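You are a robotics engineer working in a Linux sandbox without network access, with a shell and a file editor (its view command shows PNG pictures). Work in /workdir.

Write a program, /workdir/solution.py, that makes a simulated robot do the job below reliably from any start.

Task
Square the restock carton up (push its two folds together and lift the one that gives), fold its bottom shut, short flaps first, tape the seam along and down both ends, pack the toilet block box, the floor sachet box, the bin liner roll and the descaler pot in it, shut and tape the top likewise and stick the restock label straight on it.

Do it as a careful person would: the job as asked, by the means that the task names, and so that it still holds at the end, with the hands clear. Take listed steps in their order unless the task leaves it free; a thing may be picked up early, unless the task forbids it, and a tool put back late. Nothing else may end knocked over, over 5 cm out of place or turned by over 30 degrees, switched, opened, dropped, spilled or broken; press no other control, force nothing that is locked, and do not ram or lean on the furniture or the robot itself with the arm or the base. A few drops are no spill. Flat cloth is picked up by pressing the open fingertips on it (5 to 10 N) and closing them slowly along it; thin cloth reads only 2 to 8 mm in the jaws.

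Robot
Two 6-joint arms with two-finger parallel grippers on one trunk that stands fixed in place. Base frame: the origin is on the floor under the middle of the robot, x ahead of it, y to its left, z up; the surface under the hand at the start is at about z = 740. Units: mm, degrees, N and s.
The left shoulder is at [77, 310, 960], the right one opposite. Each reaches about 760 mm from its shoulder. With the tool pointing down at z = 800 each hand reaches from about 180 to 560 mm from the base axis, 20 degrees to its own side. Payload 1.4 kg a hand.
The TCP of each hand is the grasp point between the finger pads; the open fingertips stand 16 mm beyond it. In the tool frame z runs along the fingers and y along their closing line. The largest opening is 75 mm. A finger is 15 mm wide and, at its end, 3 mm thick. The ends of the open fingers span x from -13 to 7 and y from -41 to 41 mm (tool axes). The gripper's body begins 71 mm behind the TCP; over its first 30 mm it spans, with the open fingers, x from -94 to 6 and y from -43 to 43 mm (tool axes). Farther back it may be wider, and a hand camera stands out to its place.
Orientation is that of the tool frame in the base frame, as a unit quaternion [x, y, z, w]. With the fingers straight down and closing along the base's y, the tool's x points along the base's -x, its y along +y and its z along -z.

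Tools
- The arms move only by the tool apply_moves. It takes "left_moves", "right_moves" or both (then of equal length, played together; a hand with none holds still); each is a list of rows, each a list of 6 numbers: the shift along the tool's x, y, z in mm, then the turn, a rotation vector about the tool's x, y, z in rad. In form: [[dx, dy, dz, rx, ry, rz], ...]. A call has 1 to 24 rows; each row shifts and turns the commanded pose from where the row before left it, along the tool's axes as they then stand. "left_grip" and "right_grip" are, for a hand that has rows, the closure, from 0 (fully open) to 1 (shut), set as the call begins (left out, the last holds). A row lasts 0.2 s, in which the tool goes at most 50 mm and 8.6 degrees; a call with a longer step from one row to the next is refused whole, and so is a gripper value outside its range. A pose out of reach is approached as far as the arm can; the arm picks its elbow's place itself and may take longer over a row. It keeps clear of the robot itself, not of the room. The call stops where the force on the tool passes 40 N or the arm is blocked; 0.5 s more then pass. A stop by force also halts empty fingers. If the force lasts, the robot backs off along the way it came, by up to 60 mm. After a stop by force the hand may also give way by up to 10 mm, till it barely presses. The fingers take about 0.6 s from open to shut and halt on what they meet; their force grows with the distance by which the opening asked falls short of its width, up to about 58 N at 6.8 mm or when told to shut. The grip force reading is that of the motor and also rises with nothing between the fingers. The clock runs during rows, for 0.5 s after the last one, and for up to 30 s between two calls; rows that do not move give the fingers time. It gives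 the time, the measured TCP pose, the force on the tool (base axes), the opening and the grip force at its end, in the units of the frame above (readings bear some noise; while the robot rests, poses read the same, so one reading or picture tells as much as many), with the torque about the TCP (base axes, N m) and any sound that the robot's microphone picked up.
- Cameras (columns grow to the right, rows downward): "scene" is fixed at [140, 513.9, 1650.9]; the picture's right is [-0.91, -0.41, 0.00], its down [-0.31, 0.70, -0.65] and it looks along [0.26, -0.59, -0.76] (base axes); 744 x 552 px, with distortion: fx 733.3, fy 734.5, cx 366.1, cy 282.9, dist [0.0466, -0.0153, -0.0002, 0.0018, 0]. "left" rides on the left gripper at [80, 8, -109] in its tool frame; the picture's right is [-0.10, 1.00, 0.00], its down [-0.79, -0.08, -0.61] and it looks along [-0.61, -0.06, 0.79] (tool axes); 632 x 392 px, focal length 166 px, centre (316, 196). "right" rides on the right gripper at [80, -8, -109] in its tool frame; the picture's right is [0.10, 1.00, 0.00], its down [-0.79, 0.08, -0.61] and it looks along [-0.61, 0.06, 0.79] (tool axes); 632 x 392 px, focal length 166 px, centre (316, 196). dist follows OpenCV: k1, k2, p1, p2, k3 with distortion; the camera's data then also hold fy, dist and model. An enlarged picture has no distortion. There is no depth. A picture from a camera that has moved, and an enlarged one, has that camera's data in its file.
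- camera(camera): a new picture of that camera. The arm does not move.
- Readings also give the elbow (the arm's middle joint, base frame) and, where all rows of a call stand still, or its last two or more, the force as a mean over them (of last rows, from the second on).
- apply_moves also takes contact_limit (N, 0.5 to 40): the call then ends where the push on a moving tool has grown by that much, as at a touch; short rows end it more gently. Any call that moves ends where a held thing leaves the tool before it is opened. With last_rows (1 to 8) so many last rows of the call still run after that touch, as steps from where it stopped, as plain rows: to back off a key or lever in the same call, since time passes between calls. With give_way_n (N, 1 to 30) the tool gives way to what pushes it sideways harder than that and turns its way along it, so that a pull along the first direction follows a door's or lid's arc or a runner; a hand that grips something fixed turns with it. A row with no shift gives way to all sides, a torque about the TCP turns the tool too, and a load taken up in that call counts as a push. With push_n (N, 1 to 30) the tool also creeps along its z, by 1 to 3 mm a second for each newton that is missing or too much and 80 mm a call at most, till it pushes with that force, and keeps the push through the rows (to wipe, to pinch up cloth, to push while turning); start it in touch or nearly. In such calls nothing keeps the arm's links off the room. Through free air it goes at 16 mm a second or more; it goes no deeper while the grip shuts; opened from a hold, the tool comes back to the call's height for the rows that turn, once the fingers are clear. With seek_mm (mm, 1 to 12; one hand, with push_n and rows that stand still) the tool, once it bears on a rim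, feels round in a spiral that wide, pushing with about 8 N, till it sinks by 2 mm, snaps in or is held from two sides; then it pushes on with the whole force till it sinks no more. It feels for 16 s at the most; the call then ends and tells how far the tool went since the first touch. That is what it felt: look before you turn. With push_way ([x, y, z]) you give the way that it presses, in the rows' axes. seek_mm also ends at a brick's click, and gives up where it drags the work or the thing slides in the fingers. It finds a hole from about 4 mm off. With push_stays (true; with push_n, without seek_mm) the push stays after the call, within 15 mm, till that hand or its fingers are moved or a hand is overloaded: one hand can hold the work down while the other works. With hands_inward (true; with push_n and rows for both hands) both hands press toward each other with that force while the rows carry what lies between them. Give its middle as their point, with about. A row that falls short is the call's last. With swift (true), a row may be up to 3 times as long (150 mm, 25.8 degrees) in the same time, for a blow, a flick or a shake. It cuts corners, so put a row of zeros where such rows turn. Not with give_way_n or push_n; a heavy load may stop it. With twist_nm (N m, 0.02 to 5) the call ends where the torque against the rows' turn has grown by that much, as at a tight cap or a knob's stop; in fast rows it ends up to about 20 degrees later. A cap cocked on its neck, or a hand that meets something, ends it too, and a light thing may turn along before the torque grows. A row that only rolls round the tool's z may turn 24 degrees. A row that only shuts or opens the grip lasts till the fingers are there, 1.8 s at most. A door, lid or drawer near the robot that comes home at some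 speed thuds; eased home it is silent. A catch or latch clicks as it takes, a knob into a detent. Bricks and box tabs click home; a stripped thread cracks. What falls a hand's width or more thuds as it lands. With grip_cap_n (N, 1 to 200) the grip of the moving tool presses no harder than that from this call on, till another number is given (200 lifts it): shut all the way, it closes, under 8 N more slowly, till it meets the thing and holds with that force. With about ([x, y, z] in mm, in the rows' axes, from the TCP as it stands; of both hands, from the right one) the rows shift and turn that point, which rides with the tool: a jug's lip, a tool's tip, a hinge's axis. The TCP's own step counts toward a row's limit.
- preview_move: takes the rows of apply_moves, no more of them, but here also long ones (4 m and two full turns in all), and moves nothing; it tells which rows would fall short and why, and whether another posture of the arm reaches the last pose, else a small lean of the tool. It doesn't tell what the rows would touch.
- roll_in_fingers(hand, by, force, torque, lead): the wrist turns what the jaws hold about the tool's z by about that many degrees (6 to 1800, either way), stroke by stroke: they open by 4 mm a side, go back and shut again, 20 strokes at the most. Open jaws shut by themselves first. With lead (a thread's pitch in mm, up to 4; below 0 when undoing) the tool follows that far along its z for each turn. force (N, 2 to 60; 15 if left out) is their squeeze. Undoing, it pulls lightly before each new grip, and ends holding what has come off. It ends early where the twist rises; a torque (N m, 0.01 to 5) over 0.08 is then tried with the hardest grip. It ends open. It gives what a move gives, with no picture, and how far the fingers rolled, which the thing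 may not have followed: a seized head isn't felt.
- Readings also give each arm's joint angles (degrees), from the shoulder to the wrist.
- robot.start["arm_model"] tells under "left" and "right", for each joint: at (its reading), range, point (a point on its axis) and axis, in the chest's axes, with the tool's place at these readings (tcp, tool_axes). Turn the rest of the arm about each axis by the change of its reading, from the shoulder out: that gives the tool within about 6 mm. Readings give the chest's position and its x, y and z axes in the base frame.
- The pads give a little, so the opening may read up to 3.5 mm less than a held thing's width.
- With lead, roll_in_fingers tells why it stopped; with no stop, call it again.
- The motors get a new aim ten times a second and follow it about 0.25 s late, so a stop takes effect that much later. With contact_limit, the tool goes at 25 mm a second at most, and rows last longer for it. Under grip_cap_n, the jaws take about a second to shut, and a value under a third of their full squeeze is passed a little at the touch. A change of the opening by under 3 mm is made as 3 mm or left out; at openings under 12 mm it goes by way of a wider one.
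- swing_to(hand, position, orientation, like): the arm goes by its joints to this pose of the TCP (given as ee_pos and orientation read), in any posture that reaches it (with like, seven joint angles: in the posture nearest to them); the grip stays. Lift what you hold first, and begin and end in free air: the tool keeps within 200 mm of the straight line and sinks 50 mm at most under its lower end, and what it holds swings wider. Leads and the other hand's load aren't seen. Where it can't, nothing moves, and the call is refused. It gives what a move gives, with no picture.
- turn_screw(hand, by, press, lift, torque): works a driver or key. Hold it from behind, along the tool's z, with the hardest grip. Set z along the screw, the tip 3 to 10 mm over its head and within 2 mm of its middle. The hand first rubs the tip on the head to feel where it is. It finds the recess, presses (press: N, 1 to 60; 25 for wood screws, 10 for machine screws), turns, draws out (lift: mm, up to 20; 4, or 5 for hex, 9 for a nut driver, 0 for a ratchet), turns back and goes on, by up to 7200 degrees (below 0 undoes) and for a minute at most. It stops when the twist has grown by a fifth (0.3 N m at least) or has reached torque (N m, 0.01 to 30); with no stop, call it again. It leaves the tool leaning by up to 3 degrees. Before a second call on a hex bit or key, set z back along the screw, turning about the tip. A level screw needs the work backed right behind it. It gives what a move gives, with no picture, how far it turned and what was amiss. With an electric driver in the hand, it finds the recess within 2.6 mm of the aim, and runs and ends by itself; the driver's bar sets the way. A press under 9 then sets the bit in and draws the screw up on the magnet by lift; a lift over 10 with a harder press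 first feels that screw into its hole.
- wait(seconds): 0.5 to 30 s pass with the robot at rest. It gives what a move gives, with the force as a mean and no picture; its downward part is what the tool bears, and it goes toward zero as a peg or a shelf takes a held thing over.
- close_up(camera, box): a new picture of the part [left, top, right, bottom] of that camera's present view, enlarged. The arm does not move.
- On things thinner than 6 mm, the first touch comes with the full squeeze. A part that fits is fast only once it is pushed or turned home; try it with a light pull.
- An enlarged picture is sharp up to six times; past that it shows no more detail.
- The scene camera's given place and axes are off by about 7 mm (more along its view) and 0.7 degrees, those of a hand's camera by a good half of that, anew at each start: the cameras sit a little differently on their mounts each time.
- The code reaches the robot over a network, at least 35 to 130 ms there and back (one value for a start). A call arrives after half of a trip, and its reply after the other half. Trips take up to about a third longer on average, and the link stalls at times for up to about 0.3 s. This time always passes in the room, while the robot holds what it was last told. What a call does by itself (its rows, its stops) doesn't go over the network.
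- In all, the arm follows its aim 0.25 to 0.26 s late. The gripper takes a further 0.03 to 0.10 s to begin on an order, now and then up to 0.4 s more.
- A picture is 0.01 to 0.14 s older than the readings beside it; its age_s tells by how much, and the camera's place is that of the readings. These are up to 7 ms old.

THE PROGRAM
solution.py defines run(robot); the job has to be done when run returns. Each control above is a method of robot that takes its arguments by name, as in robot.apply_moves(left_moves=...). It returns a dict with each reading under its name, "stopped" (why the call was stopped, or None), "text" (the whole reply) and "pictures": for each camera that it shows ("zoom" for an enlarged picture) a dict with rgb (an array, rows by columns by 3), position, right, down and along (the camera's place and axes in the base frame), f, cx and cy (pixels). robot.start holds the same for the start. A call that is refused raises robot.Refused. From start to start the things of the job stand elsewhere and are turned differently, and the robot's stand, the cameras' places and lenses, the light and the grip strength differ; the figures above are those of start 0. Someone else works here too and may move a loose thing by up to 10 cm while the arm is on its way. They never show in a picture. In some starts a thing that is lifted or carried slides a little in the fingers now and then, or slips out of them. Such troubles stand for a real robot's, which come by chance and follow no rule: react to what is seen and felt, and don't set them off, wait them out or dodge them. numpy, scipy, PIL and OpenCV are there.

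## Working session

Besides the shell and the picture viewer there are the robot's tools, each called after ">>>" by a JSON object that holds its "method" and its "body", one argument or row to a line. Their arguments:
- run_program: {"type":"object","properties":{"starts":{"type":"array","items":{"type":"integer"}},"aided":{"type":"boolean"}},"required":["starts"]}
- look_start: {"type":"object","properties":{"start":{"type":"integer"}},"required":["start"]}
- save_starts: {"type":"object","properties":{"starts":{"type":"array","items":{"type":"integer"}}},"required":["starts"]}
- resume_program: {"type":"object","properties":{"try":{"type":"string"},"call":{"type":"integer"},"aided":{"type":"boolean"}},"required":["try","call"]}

Start 0 reads:
time_s: 0.0
left_ee_pos: [267.1, 455.2, 1004.5]
left_orientation: [-0.002, 1.0, 0.007, -0.001]
left_contact_force: [0.1, -0.8, 0.2]
left_ft_torque: [0.04, 0.0, 0.01]
left_gripper_width: 75.0
left_finger_force: 0.1
left_joint angles: [-31.4, 4.8, 0.0, 94.0, 80.8, 90.7, -31.2]
left_elbow: [96.0, 322.1, 1223.1]
right_ee_pos: [257.0, -467.0, 1011.5]
right_orientation: [0.003, 1.0, -0.008, -0.001]
right_contact_force: [0.3, -0.5, -0.4]
right_ft_torque: [0.01, 0.0, -0.03]
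right_gripper_width: 75.0
right_finger_force: 0.1
right_joint angles: [-34.2, 4.6, 0.0, 92.7, 82.3, 90.9, -33.9]
right_elbow: [93.9, -322.9, 1223.0]
chest position: [0.0, -0.0, 960.0]
chest axes: [[1.0, -0.0004, 0.0], [0.0004, 1.0, 0.0], [0.0, 0.0, 1.0]]
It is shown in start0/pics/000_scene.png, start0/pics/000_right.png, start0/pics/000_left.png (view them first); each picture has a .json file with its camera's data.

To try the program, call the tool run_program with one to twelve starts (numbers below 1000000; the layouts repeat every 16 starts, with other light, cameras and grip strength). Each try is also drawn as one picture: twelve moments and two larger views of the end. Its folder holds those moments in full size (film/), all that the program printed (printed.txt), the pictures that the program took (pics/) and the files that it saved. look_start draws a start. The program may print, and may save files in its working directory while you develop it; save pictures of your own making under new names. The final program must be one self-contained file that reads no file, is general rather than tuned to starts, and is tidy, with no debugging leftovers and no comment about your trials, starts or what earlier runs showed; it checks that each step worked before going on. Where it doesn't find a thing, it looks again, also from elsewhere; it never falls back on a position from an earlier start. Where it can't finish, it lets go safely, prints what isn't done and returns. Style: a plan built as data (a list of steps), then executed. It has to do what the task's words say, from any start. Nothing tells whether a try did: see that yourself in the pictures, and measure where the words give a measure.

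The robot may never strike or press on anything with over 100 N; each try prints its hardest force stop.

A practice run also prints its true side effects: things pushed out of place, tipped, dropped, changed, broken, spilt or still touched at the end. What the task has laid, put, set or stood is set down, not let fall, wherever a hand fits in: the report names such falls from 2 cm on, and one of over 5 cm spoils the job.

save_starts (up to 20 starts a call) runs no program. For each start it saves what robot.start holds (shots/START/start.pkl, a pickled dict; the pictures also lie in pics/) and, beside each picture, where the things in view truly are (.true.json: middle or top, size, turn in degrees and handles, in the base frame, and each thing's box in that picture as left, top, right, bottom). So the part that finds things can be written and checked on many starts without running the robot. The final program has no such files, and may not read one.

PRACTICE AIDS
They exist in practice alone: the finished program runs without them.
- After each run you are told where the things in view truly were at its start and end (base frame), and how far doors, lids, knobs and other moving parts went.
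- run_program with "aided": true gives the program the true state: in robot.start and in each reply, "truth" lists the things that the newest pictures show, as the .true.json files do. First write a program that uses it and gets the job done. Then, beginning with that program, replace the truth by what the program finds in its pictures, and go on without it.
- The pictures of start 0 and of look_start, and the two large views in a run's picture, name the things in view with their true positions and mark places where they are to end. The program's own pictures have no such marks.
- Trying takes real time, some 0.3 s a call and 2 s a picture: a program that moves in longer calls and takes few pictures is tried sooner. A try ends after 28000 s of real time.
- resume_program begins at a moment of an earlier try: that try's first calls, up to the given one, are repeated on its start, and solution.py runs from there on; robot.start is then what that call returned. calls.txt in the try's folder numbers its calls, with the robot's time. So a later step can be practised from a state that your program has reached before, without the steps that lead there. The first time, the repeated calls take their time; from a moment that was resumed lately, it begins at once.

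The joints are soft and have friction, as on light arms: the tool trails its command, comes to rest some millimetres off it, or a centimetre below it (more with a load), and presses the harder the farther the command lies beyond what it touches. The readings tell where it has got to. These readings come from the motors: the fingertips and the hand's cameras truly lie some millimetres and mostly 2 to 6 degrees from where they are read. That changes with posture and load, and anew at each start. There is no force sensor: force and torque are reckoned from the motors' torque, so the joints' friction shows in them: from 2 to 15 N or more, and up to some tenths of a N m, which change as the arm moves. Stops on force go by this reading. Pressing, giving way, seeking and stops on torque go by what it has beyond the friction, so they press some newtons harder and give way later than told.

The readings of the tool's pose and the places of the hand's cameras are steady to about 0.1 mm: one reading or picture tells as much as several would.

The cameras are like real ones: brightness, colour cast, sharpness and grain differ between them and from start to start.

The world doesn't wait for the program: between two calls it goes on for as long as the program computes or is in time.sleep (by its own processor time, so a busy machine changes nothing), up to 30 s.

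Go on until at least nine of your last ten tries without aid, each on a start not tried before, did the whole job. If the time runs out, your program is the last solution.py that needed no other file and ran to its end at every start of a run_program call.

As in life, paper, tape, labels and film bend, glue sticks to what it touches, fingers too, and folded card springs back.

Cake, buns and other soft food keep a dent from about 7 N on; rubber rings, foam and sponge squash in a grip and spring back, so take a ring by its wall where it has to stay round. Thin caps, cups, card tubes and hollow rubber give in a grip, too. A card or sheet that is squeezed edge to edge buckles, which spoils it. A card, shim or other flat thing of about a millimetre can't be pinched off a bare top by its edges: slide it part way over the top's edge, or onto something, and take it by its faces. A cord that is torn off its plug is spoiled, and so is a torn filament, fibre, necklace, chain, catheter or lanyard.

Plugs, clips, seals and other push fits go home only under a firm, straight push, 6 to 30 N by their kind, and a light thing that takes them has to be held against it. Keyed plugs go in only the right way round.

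```bash
cd /workdir; ls -laR . | head -50; nproc; free -g; python3 -V; pip list 2>/dev/null
```

```text
.:
total 16
drwxr-xr-x  4 agent agent 4096 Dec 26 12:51 .
drwxr-xr-x 22 root  root  4096 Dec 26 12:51 ..
drwxr-xr-x  2 agent agent 4096 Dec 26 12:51 pics
drwxr-xr-x  3 agent agent 4096 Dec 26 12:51 start0

./pics:
total 8
drwxr-xr-x 2 agent agent 4096 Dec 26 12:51 .
drwxr-xr-x 4 agent agent 4096 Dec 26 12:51 ..

./start0:
total 12
drwxr-xr-x 3 agent agent 4096 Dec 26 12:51 .
drwxr-xr-x 4 agent agent 4096 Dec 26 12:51 ..
drwxr-xr-x 2 agent agent 4096 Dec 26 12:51 pics

./start0/pics:
total 1220
drwxr-xr-x 2 agent agent   4096 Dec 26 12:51 .
drwxr-xr-x 3 agent agent   4096 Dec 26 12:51 ..
-rw-r--r-- 1 agent agent    196 Jan  1  1970 000_left.json
-rw-r--r-- 1 agent agent 314526 Jan  1  1970 000_left.png
-rw-r--r-- 1 agent agent    196 Jan  1  1970 000_right.json
-rw-r--r-- 1 agent agent 319230 Jan  1  1970 000_right.png
-rw-r--r-- 1 agent agent    274 Jan  1  1970 000_scene.json
-rw-r--r-- 1 agent agent 591294 Jan  1  1970 000_scene.png
2
               total        used        free      shared  buff/cache   available
Mem:               3           0           3           0           0           3
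Swap:              0           0           0
Python 3.13.15
```

View /workdir/start0/pics/000_scene.png

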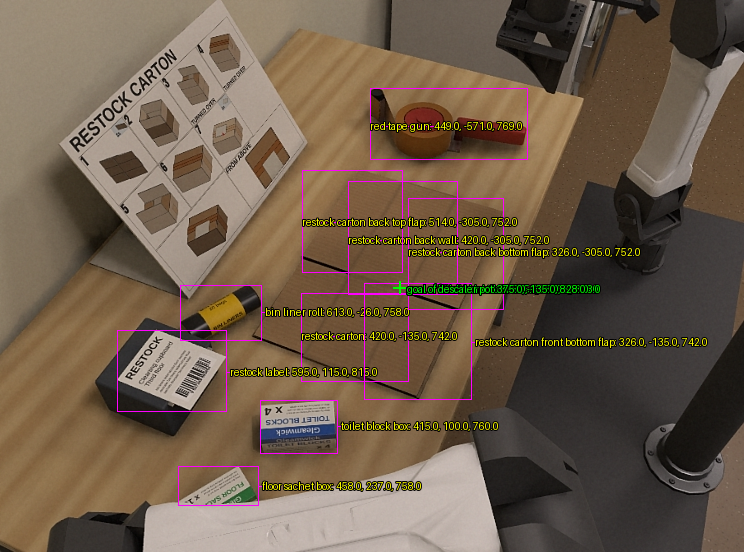

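View /workdir/start0/pics/000_left.png

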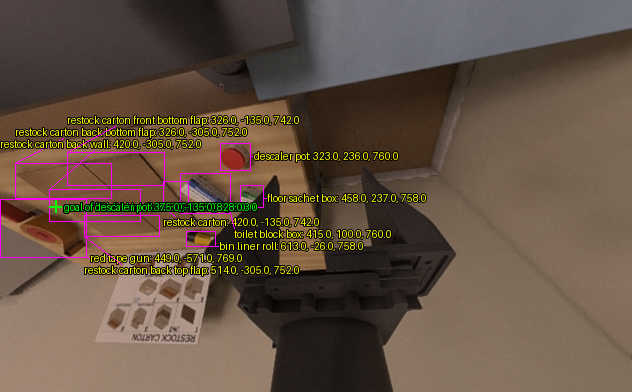

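View /workdir/start0/pics/000_right.png

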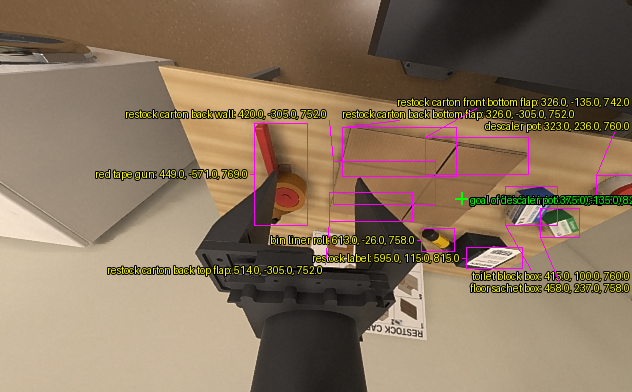

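>>> {"method": "save_starts", "body": {
  "starts": [0,1,2,3,4,5,6,7,8,9,10,11,12,13,14,15]
}}

```text
shots/0: start.pkl, pics/000_scene.true.json, pics/000_right.true.json, pics/000_left.true.json
shots/1: start.pkl, pics/000_scene.true.json, pics/000_right.true.json, pics/000_left.true.json
shots/2: start.pkl, pics/000_scene.true.json, pics/000_right.true.json, pics/000_left.true.json
shots/3: start.pkl, pics/000_scene.true.json, pics/000_right.true.json, pics/000_left.true.json
shots/4: start.pkl, pics/000_scene.true.json, pics/000_right.true.json, pics/000_left.true.json
shots/5: start.pkl, pics/000_scene.true.json, pics/000_right.true.json, pics/000_left.true.json
shots/6: start.pkl, pics/000_scene.true.json, pics/000_right.true.json, pics/000_left.true.json
shots/7: start.pkl, pics/000_scene.true.json, pics/000_right.true.json, pics/000_left.true.json
shots/8: start.pkl, pics/000_scene.true.json, pics/000_right.true.json, pics/000_left.true.json
shots/9: start.pkl, pics/000_scene.true.json, pics/000_right.true.json, pics/000_left.true.json
shots/10: start.pkl, pics/000_scene.true.json, pics/000_right.true.json, pics/000_left.true.json
shots/11: start.pkl, pics/000_scene.true.json, pics/000_right.true.json, pics/000_left.true.json
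shots/12: start.pkl, pics/000_scene.true.json, pics/000_right.true.json, pics/000_left.true.json
shots/13: start.pkl, pics/000_scene.true.json, pics/000_right.true.json, pics/000_left.true.json
shots/14: start.pkl, pics/000_scene.true.json, pics/000_right.true.json, pics/000_left.true.json
shots/15: start.pkl, pics/000_scene.true.json, pics/000_right.true.json, pics/000_left.true.json
```

```bash
cd /workdir; cat start0/pics/*.json; python3 -c "
import numpy, scipy, cv2, PIL; print(numpy.__version__, scipy.__version__, cv2.__version__, PIL.__version__)"; python3 -c "import matplotlib; print(matplotlib.__version__)"; python3 -c "import mujoco"; ls /workdir/shots /workdir/shots/0 /workdir/shots/0/*; which gcc g++
```

```text
{"position": [187.1, 460.5, 1114.4], "right": [0.0949, 0.9954, 0.0126], "down": [0.7879, -0.0829, 0.6102], "along": [0.6084, -0.048, -0.7921], "f": 165.8, "cx": 316.0, "cy": 196.0, "age_s": 0.046}{"position": [178.5, -472.5, 1121.2], "right": [-0.092, 0.9956, -0.0174], "down": [0.7889, 0.0836, 0.6088], "along": [0.6076, 0.0423, -0.7932], "f": 165.8, "cx": 316.0, "cy": 196.0, "age_s": 0.02}{"position": [140.0, 513.9, 1650.9], "right": [-0.9135, -0.4068, 0.0], "down": [-0.31, 0.6963, -0.6474], "along": [0.2633, -0.5914, -0.7622], "f": 733.3, "cx": 366.1, "cy": 282.9, "fy": 734.5, "dist": [0.0466, -0.0153, -0.0002, 0.0018, 0], "model": "radial", "age_s": 0.067}2.3.5 1.16.1 4.12.0 12.3.0
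/workdir/shots/0/start.pkl

/workdir/shots:
0
1
10
11
12
13
14
15
2
3
4
5
6
7
8
9

/workdir/shots/0:
pics
start.pkl

/workdir/shots/0/pics:
000_left.json
000_left.png
000_left.true.json
000_right.json
000_right.png
000_right.true.json
000_scene.json
000_scene.png
000_scene.true.jsonTraceback (most recent call last):
  File "<string>", line 1, in <module>
    import matplotlib; print(matplotlib.__version__)
    ^^^^^^^^^^^^^^^^^
ModuleNotFoundError: No module named 'matplotlib'
which: no gcc in (/usr/local/sbin:/usr/local/bin:/usr/sbin:/usr/bin:/sbin:/bin)
which: no g++ in (/usr/local/sbin:/usr/local/bin:/usr/sbin:/usr/bin:/sbin:/bin)
```

```bash
cd /workdir; cat shots/0/pics/000_scene.true.json; echo; python3 -c "
import pickle, pprint
s=pickle.load(open('shots/0/start.pkl','rb'))
for k,v in s.items():
    if k=='pictures':
        for c,p in v.items(): print(c,{a:(b if a!='rgb' else b.shape) for a,b in p.items()})
    else: print(k, repr(v))
"
```

```text
{"time_s": 0.0, "things": [{"name": "restock carton", "centre": [420.0, -135.0, 742.0], "size": [240.0, 101.0, 4.0], "yaw": -90.0, "tilt": 0, "foot_top_z": [740.0, 743.0], "box": [301, 293, 408, 381]}, {"name": "toilet block box", "centre": [415.0, 100.0, 760.0], "size": [100.0, 52.0, 40.0], "yaw": 28.0, "tilt": 0, "foot_top_z": [740.0, 780.0], "box": [260, 400, 337, 453]}, {"name": "restock carton inside", "top": [375.0, -135.0, 828.0], "size": [228.0, 158.0], "yaw": -90.0}, {"name": "floor sachet box", "centre": [458.0, 237.0, 758.0], "size": [85.0, 48.0, 36.0], "yaw": 58.0, "tilt": 0, "foot_top_z": [740.0, 776.0], "box": [178, 466, 258, 505]}, {"name": "bin liner roll", "centre": [613.0, -26.0, 758.0], "size": [120.0, 44.0, 36.0], "yaw": -118.0, "tilt": 0, "foot_top_z": [740.0, 776.0], "box": [180, 285, 261, 340]},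 {"name": "descaler pot", "centre": [323.0, 236.0, 760.0], "size": [52.0, 52.0, 41.0], "yaw": -176.0, "tilt": 0, "foot_top_z": [740.0, 781.0]}, {"name": "restock label", "centre": [595.0, 115.0, 815.0], "size": [91.0, 114.0, 0.0], "yaw": -90.0, "tilt": 0, "foot_top_z": [814.0, 816.0], "box": [117, 330, 226, 411]}, {"name": "restock carton back bottom flap", "centre": [326.0, -305.0, 752.0], "handles": [[291.0, -344.0, 752.0]], "moves": "turns", "axis": [0.0, -1.0, 0.0], "pivot": [369.0, -305.0, 752.0], "now": 0.0, "shut_open": [90.0, 0.0], "box": [408, 198, 503, 309]}, {"name": "red tape gun", "centre": [449.0, -571.0, 769.0], "size": [307.0, 125.0, 58.0], "yaw": 10.0, "tilt": 0, "foot_top_z": [740.0, 798.0], "handles": [[360.0, -604.0, 769.0]], "box": [370, 88, 527, 159]}, {"name": "restock carton back wall", "centre": [420.0, -305.0, 752.0], "moves": "turns", "axis": [-1.0, 0.0, 0.0], "pivot": [420.0, -425.0, 750.0], "now": 178.0, "shut_open": [90.0, 0.0], "box": [348, 181, 457, 294]}, {"name": "restock carton back top flap", "centre": [514.0, -305.0, 752.0], "handles": [[548.0, -305.0, 752.0]], "moves": "turns", "axis": [0.0, 1.0, 0.0], "pivot": [471.0, -305.0, 752.0], "now": 0.0, "shut_open": [90.0, 0.0], "box": [302, 170, 402, 272]}, {"name": "restock carton front bottom flap", "centre": [326.0, -135.0, 742.0], "handles": [[291.0, -96.0, 742.0]], "moves": "turns", "axis": [0.0, 1.0, 0.0], "pivot": [369.0, -135.0, 742.0], "now": 0.0, "shut_open": [90.0, 0.0], "box": [364, 283, 471, 399]}]}
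stopped None
text 'time_s: 0.0\nleft_ee_pos: [267.1, 455.2, 1004.5]\nleft_orientation: [-0.002, 1.0, 0.007, -0.001]\nleft_contact_force: [0.1, -0.8, 0.2]\nleft_ft_torque: [0.04, 0.0, 0.01]\nleft_gripper_width: 75.0\nleft_finger_force: 0.1\nleft_joint angles: [-31.4, 4.8, 0.0, 94.0, 80.8, 90.7, -31.2]\nleft_elbow: [96.0, 322.1, 1223.1]\nright_ee_pos: [257.0, -467.0, 1011.5]\nright_orientation: [0.003, 1.0, -0.008, -0.001]\nright_contact_force: [0.3, -0.5, -0.4]\nright_ft_torque: [0.01, 0.0, -0.03]\nright_gripper_width: 75.0\nright_finger_force: 0.1\nright_joint angles: [-34.2, 4.6, 0.0, 92.7, 82.3, 90.9, -33.9]\nright_elbow: [93.9, -322.9, 1223.0]\nchest position: [0.0, -0.0, 960.0]\nchest axes: [[1.0, -0.0004, 0.0], [0.0004, 1.0, 0.0], [0.0, 0.0, 1.0]]'
time_s 0.0
left_ee_pos [267.1, 455.2, 1004.5]
left_orientation [-0.002, 1.0, 0.007, -0.001]
left_contact_force [0.1, -0.8, 0.2]
left_ft_torque [0.04, 0.0, 0.01]
left_gripper_width 75.0
left_finger_force 0.1
left_joint angles [-31.4, 4.8, 0.0, 94.0, 80.8, 90.7, -31.2]
left_elbow [96.0, 322.1, 1223.1]
right_ee_pos [257.0, -467.0, 1011.5]
right_orientation [0.003, 1.0, -0.008, -0.001]
right_contact_force [0.3, -0.5, -0.4]
right_ft_torque [0.01, 0.0, -0.03]
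right_gripper_width 75.0
right_finger_force 0.1
right_joint angles [-34.2, 4.6, 0.0, 92.7, 82.3, 90.9, -33.9]
right_elbow [93.9, -322.9, 1223.0]
chest position [0.0, -0.0, 960.0]
chest axes [[1.0, -0.0004, 0.0], [0.0004, 1.0, 0.0], [0.0, 0.0, 1.0]]
scene {'position': array([ 140. ,  513.9, 1650.9]), 'right': array([-0.9135, -0.4068,  0.    ]), 'down': array([-0.31  ,  0.6963, -0.6474]), 'along': array([ 0.2633, -0.5914, -0.7622]), 'f': 733.3, 'cx': 366.1, 'cy': 282.9, 'fy': 734.5, 'dist': array([ 0.0466, -0.0153, -0.0002,  0.0018,  0.    ]), 'model': 'radial', 'age_s': 0.067, 'rgb': (552, 744, 3)}
right {'position': array([ 178.5, -472.5, 1121.2]), 'right': array([-0.092 ,  0.9956, -0.0174]), 'down': array([0.7889, 0.0836, 0.6088]), 'along': array([ 0.6076,  0.0423, -0.7932]), 'f': 165.8, 'cx': 316.0, 'cy': 196.0, 'age_s': 0.02, 'rgb': (392, 632, 3)}
left {'position': array([ 187.1,  460.5, 1114.4]), 'right': array([0.0949, 0.9954, 0.0126]), 'down': array([ 0.7879, -0.0829,  0.6102]), 'along': array([ 0.6084, -0.048 , -0.7921]), 'f': 165.8, 'cx': 316.0, 'cy': 196.0, 'age_s': 0.046, 'rgb': (392, 632, 3)}
arm_model {'left': {'at': [-31.36, 4.82, 0.0, 94.0, 80.83, 90.71, -31.18], 'range': [[-148.0, 173.0], [-88.0, 118.0], [0.0, 0.0], [2.0, 175.0], [-88.0, 88.0], [2.0, 178.0], [-118.0, 118.0]], 'point': [[60.0, 300.0, -40.9], [77.1, 310.4, 0.0], [77.1, 310.4, 0.0], [96.0, 321.9, 263.1], [310.6, 452.7, 284.8], [344.7, 473.5, 211.0], [310.9, 453.5, 175.5]], 'axis': [[0.0, 0.0, -1.0], [-0.5205, 0.8539, 0.0], [0.0, 0.0, 0.0], [-0.5205, 0.8539, 0.0], [-0.5205, 0.8539, 0.0], [0.8539, 0.5205, 0.0061], [0.0012, -0.0137, 0.9999]], 'slides': [False, False, False, False, False, False, False], 'tcp': [266.8, 455.1, 44.6], 'tool_axes': [[-1.0, -0.0032, 0.0012], [-0.0032, 0.9999, 0.0137],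 [-0.0012, 0.0137, -0.9999]]}, 'right': {'at': [-34.22, 4.57, 0.0, 92.71, 82.3, 90.88, -33.94], 'range': [[-148.0, 173.0], [-88.0, 118.0], [0.0, 0.0], [2.0, 175.0], [-88.0, 88.0], [2.0, 178.0], [-118.0, 118.0]], 'point': [[60.0, -300.0, -40.9], [76.6, -311.2, 0.0], [76.6, -311.2, 0.0], [93.9, -323.0, 263.2], [301.2, -464.0, 291.7], [334.3, -486.5, 218.0], [301.5, -464.9, 182.4]], 'axis': [[0.0, 0.0, 1.0], [0.5624, 0.8269, 0.0], [0.0, 0.0, 0.0], [0.5624, 0.8269, 0.0], [0.5624, 0.8269, 0.0], [-0.8269, 0.5624, -0.0074], [-0.0026, -0.0169, -0.9999]], 'slides': [False, False, False, False, False, False, False], 'tcp': [257.2, -466.9, 51.5], 'tool_axes': [[-1.0, 0.0049, 0.0025], [0.0049, 0.9998, -0.0169], [-0.0026, -0.0169, -0.9999]]}}
```

View /workdir/shots/0/pics/000_scene.png

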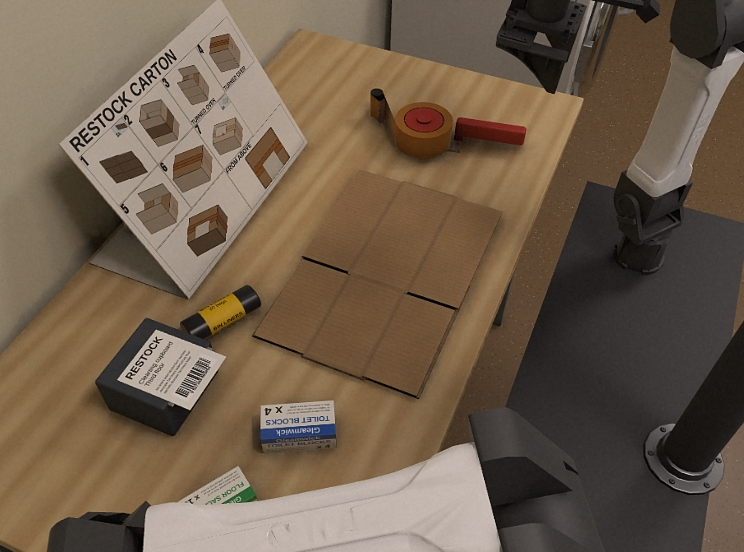

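```bash
cd /workdir; mkdir -p v; python3 -c "
from PIL import Image
for k in range(2):
    W=Image.new('RGB',(496*4,368*2))
    for i in range(8):
        im=Image.open(f'shots/{k*8+i}/pics/000_scene.png').resize((496,368))
        W.paste(im,(496*(i%4),368*(i//4)))
    W.save(f'v/m{k}.png')
import json
for s in range(16):
    d={}
    for c in ['scene','left','right']:
        for t in json.load(open(f'shots/{s}/pics/000_{c}.true.json'))['things']: d[t['name']]=t
    print(s)
    for n,t in d.items():
        print('   ',n,{k:v for k,v in t.items() if k in ('centre','top','size','yaw','tilt','handles','pivot','now')})
" | grep -v flap
cat > solution.py <<'E'
from PIL import Image
def run(robot):
    for i,(box) in enumerate([[50,0,320,300],[60,100,200,240],[150,20,290,160],[130,150,270,290],[190,100,320,230],[360,70,540,180],[80,300,240,440],[240,160,520,410],[240,300,380,410]]):
        r=robot.close_up(camera='scene',box=box)
        print(r['text'], {k:(v if k!='rgb' else v.shape) for k,v in r['pictures']['zoom'].items()})
    r=robot.close_up(camera='right',box=[230,110,330,230])
    print(r['text'], {k:(v if k!='rgb' else v.shape) for k,v in r['pictures']['zoom'].items()})
    print(robot.start.get('truth'))
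    print([a for a in dir(robot) if not a.startswith('_')])
E
```

```text
0
    restock carton {'centre': [420.0, -135.0, 742.0], 'size': [240.0, 101.0, 4.0], 'yaw': -90.0, 'tilt': 0}
    toilet block box {'centre': [415.0, 100.0, 760.0], 'size': [100.0, 52.0, 40.0], 'yaw': 28.0, 'tilt': 0}
    restock carton inside {'top': [375.0, -135.0, 828.0], 'size': [228.0, 158.0], 'yaw': -90.0}
    floor sachet box {'centre': [458.0, 237.0, 758.0], 'size': [85.0, 48.0, 36.0], 'yaw': 58.0, 'tilt': 0}
    bin liner roll {'centre': [613.0, -26.0, 758.0], 'size': [120.0, 44.0, 36.0], 'yaw': -118.0, 'tilt': 0}
    descaler pot {'centre': [323.0, 236.0, 760.0], 'size': [52.0, 52.0, 41.0], 'yaw': -176.0, 'tilt': 0}
    restock label {'centre': [595.0, 115.0, 815.0], 'size': [91.0, 114.0, 0.0], 'yaw': -90.0, 'tilt': 0}
    red tape gun {'centre': [449.0, -571.0, 769.0], 'size': [307.0, 125.0, 58.0], 'yaw': 10.0, 'tilt': 0, 'handles': [[360.0, -604.0, 769.0]]}
    restock carton back wall {'centre': [420.0, -305.0, 752.0], 'pivot': [420.0, -425.0, 750.0], 'now': 178.0}
1
    restock carton {'centre': [494.0, -76.0, 742.0], 'size': [240.0, 101.0, 4.0], 'yaw': -60.0, 'tilt': 0}
    toilet block box {'centre': [417.0, 139.0, 760.0], 'size': [100.0, 52.0, 40.0], 'yaw': -17.0, 'tilt': 0}
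    restock carton inside {'top': [456.0, -98.0, 828.0], 'size': [228.0, 158.0], 'yaw': -60.0}
    floor sachet box {'centre': [554.0, 183.0, 758.0], 'size': [85.0, 48.0, 36.0], 'yaw': 84.0, 'tilt': 0}
    bin liner roll {'centre': [458.0, 308.0, 758.0], 'size': [120.0, 44.0, 36.0], 'yaw': -130.0, 'tilt': 0}
    descaler pot {'centre': [576.0, 290.0, 760.0], 'size': [52.0, 52.0, 41.0], 'yaw': 150.0, 'tilt': 0}
    restock label {'centre': [748.0, 93.0, 815.0], 'size': [91.0, 114.0, 0.0], 'yaw': -67.0, 'tilt': 0}
    restock carton left wall {'centre': [477.0, -46.0, 749.0], 'pivot': [519.0, -119.0, 750.0], 'now': 2.0}
    restock carton back wall {'centre': [578.0, -224.0, 752.0], 'pivot': [638.0, -328.0, 750.0], 'now': 178.0}
2
    restock carton {'centre': [373.0, -120.0, 742.0], 'size': [240.0, 101.0, 4.0], 'yaw': -97.0, 'tilt': 0}
    toilet block box {'centre': [296.0, 132.0, 760.0], 'size': [100.0, 52.0, 40.0], 'yaw': -75.0, 'tilt': 0}
    restock carton inside {'top': [329.0, -114.0, 828.0], 'size': [228.0, 158.0], 'yaw': -97.0}
    floor sachet box {'centre': [403.0, 83.0, 758.0], 'size': [85.0, 48.0, 36.0], 'yaw': -142.0, 'tilt': 0}
    bin liner roll {'centre': [275.0, 302.0, 758.0], 'size': [120.0, 44.0, 36.0], 'yaw': -86.0, 'tilt': 0}
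    descaler pot {'centre': [372.0, 310.0, 760.0], 'size': [52.0, 52.0, 41.0], 'yaw': 21.0, 'tilt': 0}
    restock label {'centre': [579.0, 194.0, 815.0], 'size': [91.0, 114.0, 0.0], 'yaw': -105.0, 'tilt': 0}
    restock carton left wall {'centre': [378.0, -85.0, 749.0], 'pivot': [367.0, -169.0, 750.0], 'now': 2.0}
    label feeder {'centre': [604.0, 187.0, 777.0], 'size': [120.0, 118.0, 75.0], 'yaw': -105.0, 'tilt': 0}
    restock carton back wall {'centre': [352.0, -288.0, 752.0], 'pivot': [336.0, -408.0, 750.0], 'now': 178.0}
3
    restock carton {'centre': [445.0, -81.0, 742.0], 'size': [240.0, 101.0, 4.0], 'yaw': -95.0, 'tilt': 0}
    toilet block box {'centre': [295.0, 161.0, 760.0], 'size': [100.0, 52.0, 40.0], 'yaw': 71.0, 'tilt': 0}
    restock carton inside {'top': [400.0, -77.0, 828.0], 'size': [228.0, 158.0], 'yaw': -95.0}
    floor sachet box {'centre': [407.0, 116.0, 758.0], 'size': [85.0, 48.0, 36.0], 'yaw': -104.0, 'tilt': 0}
    bin liner roll {'centre': [286.0, 319.0, 758.0], 'size': [120.0, 44.0, 36.0], 'yaw': -54.0, 'tilt': 0}
    descaler pot {'centre': [471.0, 304.0, 760.0], 'size': [52.0, 52.0, 41.0], 'yaw': 151.0, 'tilt': 0}
    restock label {'centre': [610.0, 218.0, 815.0], 'size': [91.0, 114.0, 0.0], 'yaw': -121.0, 'tilt': 0}
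    restock carton left wall {'centre': [448.0, -46.0, 749.0], 'pivot': [440.0, -131.0, 750.0], 'now': 2.0}
    restock carton back wall {'centre': [429.0, -250.0, 752.0], 'pivot': [417.0, -369.0, 750.0], 'now': 178.0}
    restock carton right wall {'centre': [425.0, -285.0, 745.0], 'pivot': [433.0, -200.0, 743.0], 'now': 2.0}
4
    restock carton {'centre': [528.0, -138.0, 742.0], 'size': [240.0, 101.0, 4.0], 'yaw': -91.0, 'tilt': 0}
    toilet block box {'centre': [523.0, 133.0, 760.0], 'size': [100.0, 52.0, 40.0], 'yaw': -23.0, 'tilt': 0}
    restock carton inside {'top': [484.0, -137.0, 828.0], 'size': [228.0, 158.0], 'yaw': -91.0}
    floor sachet box {'centre': [325.0, -61.0, 758.0], 'size': [85.0, 48.0, 36.0], 'yaw': 50.0, 'tilt': 0}
    bin liner roll {'centre': [613.0, 249.0, 758.0], 'size': [120.0, 44.0, 36.0], 'yaw': -164.0, 'tilt': 0}
    descaler pot {'centre': [394.0, 131.0, 760.0], 'size': [52.0, 52.0, 41.0], 'yaw': -111.0, 'tilt': 0}
    restock label {'centre': [665.0, 113.0, 815.0], 'size': [91.0, 114.0, 0.0], 'yaw': -91.0, 'tilt': 0}
    restock carton left wall {'centre': [529.0, -103.0, 749.0], 'pivot': [528.0, -188.0, 750.0], 'now': 2.0}
    restock carton back wall {'centre': [526.0, -308.0, 752.0], 'pivot': [524.0, -428.0, 750.0], 'now': 178.0}
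    restock carton right wall {'centre': [525.0, -343.0, 745.0], 'pivot': [527.0, -258.0, 743.0], 'now': 2.0}
5
    restock carton {'centre': [327.0, -169.0, 742.0], 'size': [240.0, 101.0, 4.0], 'yaw': -147.0, 'tilt': 0}
    toilet block box {'centre': [483.0, 9.0, 760.0], 'size': [100.0, 52.0, 40.0], 'yaw': -18.0, 'tilt': 0}
    restock carton inside {'top': [302.0, -131.0, 828.0], 'size': [228.0, 158.0], 'yaw': -147.0}
    floor sachet box {'centre': [623.0, 205.0, 758.0], 'size': [85.0, 48.0, 36.0], 'yaw': -138.0, 'tilt': 0}
    bin liner roll {'centre': [642.0, -16.0, 758.0], 'size': [120.0, 44.0, 36.0], 'yaw': -151.0, 'tilt': 0}
    descaler pot {'centre': [421.0, 92.0, 760.0], 'size': [52.0, 52.0, 41.0], 'yaw': 120.0, 'tilt': 0}
    restock label {'centre': [727.0, -107.0, 815.0], 'size': [91.0, 114.0, 0.0], 'yaw': -164.0, 'tilt': 0}
    restock carton left wall {'centre': [356.0, -150.0, 749.0], 'pivot': [285.0, -196.0, 750.0], 'now': 2.0}
    restock carton back wall {'centre': [184.0, -261.0, 752.0], 'pivot': [84.0, -327.0, 750.0], 'now': 178.0}
    carton leaflet {'centre': [493.0, -480.0, 873.0], 'size': [420.0, 193.0, 265.0], 'yaw': -135.0, 'tilt': 0}
6
    restock carton {'centre': [501.0, -135.0, 742.0], 'size': [240.0, 101.0, 4.0], 'yaw': -79.0, 'tilt': 0}
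    toilet block box {'centre': [502.0, 60.0, 760.0], 'size': [100.0, 52.0, 40.0], 'yaw': -27.0, 'tilt': 0}
    restock carton inside {'top': [458.0, -144.0, 828.0], 'size': [228.0, 158.0], 'yaw': -79.0}
    floor sachet box {'centre': [576.0, 195.0, 758.0], 'size': [85.0, 48.0, 36.0], 'yaw': 142.0, 'tilt': 0}
    bin liner roll {'centre': [429.0, 190.0, 758.0], 'size': [120.0, 44.0, 36.0], 'yaw': -56.0, 'tilt': 0}
    descaler pot {'centre': [636.0, 92.0, 760.0], 'size': [52.0, 52.0, 41.0], 'yaw': 126.0, 'tilt': 0}
    restock label {'centre': [726.0, 149.0, 815.0], 'size': [91.0, 114.0, 0.0], 'yaw': -87.0, 'tilt': 0}
    restock carton left wall {'centre': [495.0, -101.0, 749.0], 'pivot': [511.0, -184.0, 750.0], 'now': 2.0}
    restock carton back wall {'centre': [534.0, -302.0, 752.0], 'pivot': [557.0, -420.0, 750.0], 'now': 178.0}
7
    restock carton {'centre': [470.0, -35.0, 742.0], 'size': [240.0, 101.0, 4.0], 'yaw': -90.0, 'tilt': 0}
    toilet block box {'centre': [365.0, 351.0, 760.0], 'size': [100.0, 52.0, 40.0], 'yaw': -37.0, 'tilt': 0}
    restock carton inside {'top': [425.0, -35.0, 828.0], 'size': [228.0, 158.0], 'yaw': -90.0}
    floor sachet box {'centre': [362.0, 162.0, 758.0], 'size': [85.0, 48.0, 36.0], 'yaw': 135.0, 'tilt': 0}
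    bin liner roll {'centre': [390.0, 265.0, 758.0], 'size': [120.0, 44.0, 36.0], 'yaw': 1.0, 'tilt': 0}
    descaler pot {'centre': [559.0, 176.0, 760.0], 'size': [52.0, 52.0, 41.0], 'yaw': 116.0, 'tilt': 0}
    restock label {'centre': [645.0, 215.0, 815.0], 'size': [91.0, 114.0, 0.0], 'yaw': -90.0, 'tilt': 0}
    restock carton back wall {'centre': [470.0, -205.0, 752.0], 'pivot': [470.0, -325.0, 750.0], 'now': 178.0}
    restock carton left wall {'centre': [470.0, 0.0, 749.0], 'pivot': [470.0, -85.0, 750.0], 'now': 2.0}
    restock carton right wall {'centre': [470.0, -240.0, 745.0], 'pivot': [470.0, -155.0, 743.0], 'now': 2.0}
8
    restock carton {'centre': [486.0, -176.0, 742.0], 'size': [240.0, 101.0, 4.0], 'yaw': -97.0, 'tilt': 0}
    toilet block box {'centre': [419.0, 19.0, 760.0], 'size': [100.0, 52.0, 40.0], 'yaw': 143.0, 'tilt': 0}
    restock carton inside {'top': [441.0, -170.0, 828.0], 'size': [228.0, 158.0], 'yaw': -97.0}
    floor sachet box {'centre': [599.0, 65.0, 758.0], 'size': [85.0, 48.0, 36.0], 'yaw': 126.0, 'tilt': 0}
    bin liner roll {'centre': [377.0, 199.0, 758.0], 'size': [120.0, 44.0, 36.0], 'yaw': -83.0, 'tilt': 0}
    descaler pot {'centre': [454.0, 117.0, 760.0], 'size': [52.0, 52.0, 41.0], 'yaw': -105.0, 'tilt': 0}
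    restock label {'centre': [725.0, 60.0, 815.0], 'size': [91.0, 114.0, 0.0], 'yaw': -61.0, 'tilt': 0}
    restock carton left wall {'centre': [490.0, -141.0, 749.0], 'pivot': [479.0, -225.0, 750.0], 'now': 2.0}
    restock carton back wall {'centre': [464.0, -344.0, 752.0], 'pivot': [449.0, -463.0, 750.0], 'now': 178.0}
9
    restock carton {'centre': [520.0, -235.0, 742.0], 'size': [240.0, 101.0, 4.0], 'yaw': -90.0, 'tilt': 0}
    toilet block box {'centre': [388.0, -42.0, 760.0], 'size': [100.0, 52.0, 40.0], 'yaw': -91.0, 'tilt': 0}
    restock carton inside {'top': [475.0, -235.0, 828.0], 'size': [228.0, 158.0], 'yaw': -90.0}
    floor sachet box {'centre': [515.0, -21.0, 758.0], 'size': [85.0, 48.0, 36.0], 'yaw': 132.0, 'tilt': 0}
    bin liner roll {'centre': [508.0, 161.0, 758.0], 'size': [120.0, 44.0, 36.0], 'yaw': -145.0, 'tilt': 0}
    descaler pot {'centre': [609.0, 25.0, 760.0], 'size': [52.0, 52.0, 41.0], 'yaw': 66.0, 'tilt': 0}
    restock label {'centre': [695.0, 15.0, 815.0], 'size': [91.0, 114.0, 0.0], 'yaw': -90.0, 'tilt': 0}
    restock carton left wall {'centre': [520.0, -200.0, 749.0], 'pivot': [520.0, -285.0, 750.0], 'now': 2.0}
    restock carton back wall {'centre': [520.0, -405.0, 752.0], 'pivot': [520.0, -525.0, 750.0], 'now': 178.0}
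10
    restock carton {'centre': [452.0, -285.0, 742.0], 'size': [240.0, 101.0, 4.0], 'yaw': -73.0, 'tilt': 0}
    toilet block box {'centre': [355.0, -53.0, 760.0], 'size': [100.0, 52.0, 40.0], 'yaw': -99.0, 'tilt': 0}
    restock carton inside {'top': [409.0, -299.0, 828.0], 'size': [228.0, 158.0], 'yaw': -73.0}
    floor sachet box {'centre': [501.0, 1.0, 758.0], 'size': [85.0, 48.0, 36.0], 'yaw': 21.0, 'tilt': 0}
    bin liner roll {'centre': [421.0, 129.0, 758.0], 'size': [120.0, 44.0, 36.0], 'yaw': 30.0, 'tilt': 0}
    descaler pot {'centre': [617.0, 158.0, 760.0], 'size': [52.0, 52.0, 41.0], 'yaw': 140.0, 'tilt': 0}
    restock label {'centre': [647.0, -44.0, 815.0], 'size': [91.0, 114.0, 0.0], 'yaw': -64.0, 'tilt': 0}
    restock carton left wall {'centre': [441.0, -252.0, 749.0], 'pivot': [467.0, -333.0, 750.0], 'now': 2.0}
    restock carton back wall {'centre': [502.0, -448.0, 752.0], 'pivot': [538.0, -562.0, 750.0], 'now': 178.0}
    restock carton right wall {'centre': [513.0, -481.0, 745.0], 'pivot': [488.0, -400.0, 743.0], 'now': 2.0}
11
    toilet block box {'centre': [410.0, 25.0, 760.0], 'size': [100.0, 52.0, 40.0], 'yaw': -13.0, 'tilt': 0}
    restock carton inside {'top': [465.0, -188.0, 828.0], 'size': [228.0, 158.0], 'yaw': -88.0}
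    floor sachet box {'centre': [549.0, 75.0, 758.0], 'size': [85.0, 48.0, 36.0], 'yaw': 25.0, 'tilt': 0}
    bin liner roll {'centre': [408.0, 142.0, 758.0], 'size': [120.0, 44.0, 36.0], 'yaw': 35.0, 'tilt': 0}
    descaler pot {'centre': [518.0, 255.0, 760.0], 'size': [52.0, 52.0, 41.0], 'yaw': -44.0, 'tilt': 0}
    restock label {'centre': [749.0, 39.0, 815.0], 'size': [91.0, 114.0, 0.0], 'yaw': -60.0, 'tilt': 0}
    restock carton left wall {'centre': [508.0, -151.0, 749.0], 'pivot': [512.0, -236.0, 750.0], 'now': 2.0}
    restock carton back wall {'centre': [517.0, -356.0, 752.0], 'pivot': [522.0, -476.0, 750.0], 'now': 178.0}
    restock carton right wall {'centre': [518.0, -391.0, 745.0], 'pivot': [515.0, -306.0, 743.0], 'now': 2.0}
12
    toilet block box {'centre': [375.0, -35.0, 760.0], 'size': [100.0, 52.0, 40.0], 'yaw': -2.0, 'tilt': 0}
    restock carton inside {'top': [425.0, -235.0, 828.0], 'size': [228.0, 158.0], 'yaw': -90.0}
    floor sachet box {'centre': [507.0, -65.0, 758.0], 'size': [85.0, 48.0, 36.0], 'yaw': 15.0, 'tilt': 0}
    bin liner roll {'centre': [332.0, 86.0, 758.0], 'size': [120.0, 44.0, 36.0], 'yaw': 68.0, 'tilt': 0}
    descaler pot {'centre': [549.0, 46.0, 760.0], 'size': [52.0, 52.0, 41.0], 'yaw': 6.0, 'tilt': 0}
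    restock label {'centre': [645.0, 15.0, 815.0], 'size': [91.0, 114.0, 0.0], 'yaw': -90.0, 'tilt': 0}
    restock carton left wall {'centre': [470.0, -200.0, 749.0], 'pivot': [470.0, -285.0, 750.0], 'now': 2.0}
    restock carton back wall {'centre': [470.0, -405.0, 752.0], 'pivot': [470.0, -525.0, 750.0], 'now': 178.0}
    restock carton right wall {'centre': [470.0, -440.0, 745.0], 'pivot': [470.0, -355.0, 743.0], 'now': 2.0}
13
    toilet block box {'centre': [413.0, 52.0, 760.0], 'size': [100.0, 52.0, 40.0], 'yaw': -89.0, 'tilt': 0}
    restock carton inside {'top': [425.0, -135.0, 828.0], 'size': [228.0, 158.0], 'yaw': -90.0}
    floor sachet box {'centre': [512.0, 168.0, 758.0], 'size': [85.0, 48.0, 36.0], 'yaw': -58.0, 'tilt': 0}
    bin liner roll {'centre': [341.0, 87.0, 758.0], 'size': [120.0, 44.0, 36.0], 'yaw': -95.0, 'tilt': 0}
    descaler pot {'centre': [394.0, 235.0, 760.0], 'size': [52.0, 52.0, 41.0], 'yaw': 109.0, 'tilt': 0}
    restock label {'centre': [645.0, 115.0, 815.0], 'size': [91.0, 114.0, 0.0], 'yaw': -90.0, 'tilt': 0}
    restock carton left wall {'centre': [470.0, -100.0, 749.0], 'pivot': [470.0, -185.0, 750.0], 'now': 2.0}
    restock carton back wall {'centre': [470.0, -305.0, 752.0], 'pivot': [470.0, -425.0, 750.0], 'now': 178.0}
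    restock carton right wall {'centre': [470.0, -340.0, 745.0], 'pivot': [470.0, -255.0, 743.0], 'now': 2.0}
14
    restock carton {'centre': [373.0, -67.0, 742.0], 'size': [240.0, 101.0, 4.0], 'yaw': -66.0, 'tilt': 0}
    toilet block box {'centre': [300.0, 134.0, 760.0], 'size': [100.0, 52.0, 40.0], 'yaw': -165.0, 'tilt': 0}
    restock carton inside {'top': [332.0, -85.0, 828.0], 'size': [228.0, 158.0], 'yaw': -66.0}
    floor sachet box {'centre': [419.0, 158.0, 758.0], 'size': [85.0, 48.0, 36.0], 'yaw': -141.0, 'tilt': 0}
    bin liner roll {'centre': [518.0, 317.0, 758.0], 'size': [120.0, 44.0, 36.0], 'yaw': 11.0, 'tilt': 0}
    descaler pot {'centre': [269.0, 247.0, 760.0], 'size': [52.0, 52.0, 41.0], 'yaw': -105.0, 'tilt': 0}
    restock label {'centre': [583.0, 125.0, 815.0], 'size': [91.0, 114.0, 0.0], 'yaw': -106.0, 'tilt': 0}
    restock carton left wall {'centre': [359.0, -35.0, 749.0], 'pivot': [393.0, -112.0, 750.0], 'now': 2.0}
    restock carton back wall {'centre': [442.0, -222.0, 752.0], 'pivot': [491.0, -332.0, 750.0], 'now': 178.0}
    restock carton right wall {'centre': [456.0, -254.0, 745.0], 'pivot': [422.0, -176.0, 743.0], 'now': 2.0}
15
    restock carton {'centre': [503.0, -111.0, 742.0], 'size': [240.0, 101.0, 4.0], 'yaw': -97.0, 'tilt': 0}
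    toilet block box {'centre': [321.0, 54.0, 760.0], 'size': [100.0, 52.0, 40.0], 'yaw': -54.0, 'tilt': 0}
    restock carton inside {'top': [459.0, -106.0, 828.0], 'size': [228.0, 158.0], 'yaw': -97.0}
    floor sachet box {'centre': [338.0, 255.0, 758.0], 'size': [85.0, 48.0, 36.0], 'yaw': -12.0, 'tilt': 0}
    bin liner roll {'centre': [325.0, 160.0, 758.0], 'size': [120.0, 44.0, 36.0], 'yaw': -13.0, 'tilt': 0}
    descaler pot {'centre': [446.0, 122.0, 760.0], 'size': [52.0, 52.0, 41.0], 'yaw': -168.0, 'tilt': 0}
    restock label {'centre': [634.0, 104.0, 815.0], 'size': [91.0, 114.0, 0.0], 'yaw': -73.0, 'tilt': 0}
    restock carton back wall {'centre': [481.0, -280.0, 752.0], 'pivot': [466.0, -399.0, 750.0], 'now': 178.0}
    restock carton left wall {'centre': [508.0, -77.0, 749.0], 'pivot': [497.0, -161.0, 750.0], 'now': 2.0}
    restock carton right wall {'centre': [477.0, -315.0, 745.0], 'pivot': [488.0, -230.0, 743.0], 'now': 2.0}
```

>>> {"method": "run_program", "body": {
  "starts": [0],
  "aided": true
}}

```text
start 0: the program ran to its end; ended at 1 s after 10 calls; force stops 0; side effects: none; picture: runs/002_start0/film.png
truly, at the start (base frame, mm): restock carton middle [420.0, -135.0, 742.0], turned -90.0 degrees; toilet block box middle [415.0, 100.0, 760.0], turned 28.0 degrees; restock carton inside top [375.0, -135.0, 828.0], turned -90.0 degrees; floor sachet box middle [458.0, 237.0, 758.0], turned 58.0 degrees; bin liner roll middle [613.0, -26.0, 758.0], turned -118.0 degrees; descaler pot middle [323.0, 236.0, 760.0], turned -176.0 degrees; restock label middle [595.0, 115.0, 815.0], turned -90.0 degrees; restock carton back bottom flap middle [326.0, -305.0, 752.0], turned to 0.0 degrees (shut 90.0, open 0.0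); red tape gun middle [449.0, -571.0, 769.0], turned 10.0 degrees; restock carton back wall middle [420.0, -305.0, 752.0], turned to 178.0 degrees (shut 90.0, open 0.0); restock carton back top flap middle [514.0, -305.0, 752.0], turned to 0.0 degrees (shut 90.0, open 0.0); restock carton front bottom flap middle [326.0, -135.0, 742.0], turned to 0.0 degrees (shut 90.0, open 0.0)
truly, at the end (base frame, mm): restock carton middle [420.0, -135.0, 742.0], turned -90.0 degrees; toilet block box middle [415.0, 100.0, 760.0], turned 28.0 degrees; restock carton inside top [375.0, -135.0, 828.0], turned -90.0 degrees; floor sachet box middle [458.0, 237.0, 758.0], turned 58.0 degrees; bin liner roll middle [613.0, -26.0, 758.0], turned -118.0 degrees; descaler pot middle [323.0, 236.0, 760.0], turned -176.0 degrees; restock label middle [595.0, 115.0, 815.0], turned -90.0 degrees; restock carton right bottom flap middle [330.0, -340.0, 745.0], turned to -0.0 degrees (shut 90.0, open 0.0); restock carton back bottom flap middle [326.0, -305.0, 752.0], turned to 0.0 degrees (shut 90.0, open 0.0); red tape gun middle [449.0, -571.0, 769.0], turned 10.0 degrees; restock carton right wall middle [420.0, -340.0, 745.0], turned to 2.0 degrees (shut 90.0, open 0.0); restock carton back wall middle [420.0, -305.0, 752.0], turned to 178.0 degrees (shut 90.0, open 0.0); restock carton right top flap middle [510.0, -340.0, 745.0], turned to -0.0 degrees (shut 90.0, open 0.0); restock carton back top flap middle [514.0, -305.0, 752.0], turned to 0.0 degrees (shut 90.0, open 0.0); restock carton front bottom flap middle [326.0, -135.0, 742.0], turned to 0.0 degrees (shut 90.0, open 0.0)
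truly, parts that move: restock carton back bottom flap turns from 90 (shut) to 0 (open) degrees: 0 at the start, 0 to 0 on the way, 0 at the end; restock carton back wall turns from 90 (shut) to 0 (open) degrees: 178 at the start, 178 to 178 on the way, 178 at the end; restock carton back top flap turns from 90 (shut) to 0 (open) degrees: 0 at the start, 0 to 0 on the way, 0 at the end; restock carton front bottom flap turns from 90 (shut) to 0 (open) degrees: 0 at the start, 0 to 0 on the way, 0 at the end; restock carton right bottom flap turns from 90 (shut) to 0 (open) degrees: -0 at the start, -0 to -0 on the way, -0 at the end; restock carton right wall turns from 90 (shut) to 0 (open) degrees: 2 at the start, 2 to 2 on the way, 2 at the end; restock carton right top flap turns from 90 (shut) to 0 (open) degrees: -0 at the start, -0 to -0 on the way, -0 at the end
.31  ,  0.6963, -0.6474]), 'along': array([ 0.2633, -0.5914, -0.7622]), 'f': 3687.5, 'cx': 653.9, 'cy': -85.8, 'age_s': 0.117, 'rgb': (552, 744, 3)}
3.27 times; it has an f, cx and cy of its own {'position': array([ 178.8, -472.4, 1121.2]), 'right': array([-0.0928,  0.9955, -0.0176]), 'down': array([0.7891, 0.0844, 0.6084]), 'along': array([ 0.6072,  0.0426, -0.7934]), 'f': 541.5, 'cx': 433.6, 'cy': 280.9, 'age_s': 0.03, 'rgb': (392, 632, 3)}
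[{'name': 'restock carton', 'centre': [420.0, -135.0, 742.0], 'size': [240.0, 101.0, 4.0], 'yaw': -90.0, 'tilt': 0, 'foot_top_z': [740.0, 743.0]}, {'name': 'toilet block box', 'centre': [415.0, 100.0, 760.0], 'size': [100.0, 52.0, 40.0], 'yaw': 28.0, 'tilt': 0, 'foot_top_z': [740.0, 780.0]}, {'name': 'restock carton inside', 'top': [375.0, -135.0, 828.0], 'size': [228.0, 158.0], 'yaw': -90.0}, {'name': 'floor sachet box', 'centre': [458.0, 237.0, 758.0], 'size': [85.0, 48.0, 36.0], 'yaw': 58.0, 'tilt': 0, 'foot_top_z': [740.0, 776.0]}, {'name': 'bin liner roll', 'centre': [613.0, -26.0, 758.0], 'size': [120.0, 44.0, 36.0], 'yaw': -118.0, 'tilt': 0, 'foot_top_z': [740.0, 776.0]}, {'name': 'descaler pot', 'centre': [323.0, 236.0, 760.0], 'size': [52.0, 52.0, 41.0], 'yaw': -176.0, 'tilt': 0, 'foot_top_z': [740.0, 781.0]}, {'name': 'restock label', 'centre': [595.0, 115.0, 815.0], 'size': [91.0, 114.0, 0.0], 'yaw': -90.0, 'tilt': 0, 'foot_top_z': [814.0, 816.0]}, {'name': 'restock carton back bottom flap', 'centre': [326.0, -305.0, 752.0], 'handles': [[291.0, -344.0, 752.0]], 'moves': 'turns', 'axis': [0.0, -1.0, 0.0], 'pivot': [369.0, -305.0, 752.0], 'now': 0.0, 'shut_open': [90.0, 0.0]}, {'name': 'red tape gun', 'centre': [449.0, -571.0, 769.0], 'size': [307.0, 125.0, 58.0], 'yaw': 10.0, 'tilt': 0, 'foot_top_z': [740.0, 798.0], 'handles': [[360.0, -604.0, 769.0]]}, {'name': 'restock carton back wall', 'centre': [420.0, -305.0, 752.0], 'moves': 'turns', 'axis': [-1.0, 0.0, 0.0], 'pivot': [420.0, -425.0, 750.0], 'now': 178.0, 'shut_open': [90.0, 0.0]}, {'name': 'restock carton back top flap', 'centre': [514.0, -305.0, 752.0], 'handles': [[548.0, -305.0, 752.0]], 'moves': 'turns', 'axis': [0.0, 1.0, 0.0], 'pivot': [471.0, -305.0, 752.0], 'now': 0.0, 'shut_open': [90.0, 0.0]},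 {'name': 'restock carton front bottom flap', 'centre': [326.0, -135.0, 742.0], 'handles': [[291.0, -96.0, 742.0]], 'moves': 'turns', 'axis': [0.0, 1.0, 0.0], 'pivot': [369.0, -135.0, 742.0], 'now': 0.0, 'shut_open': [90.0, 0.0]}]
['Refused', 'start']
```

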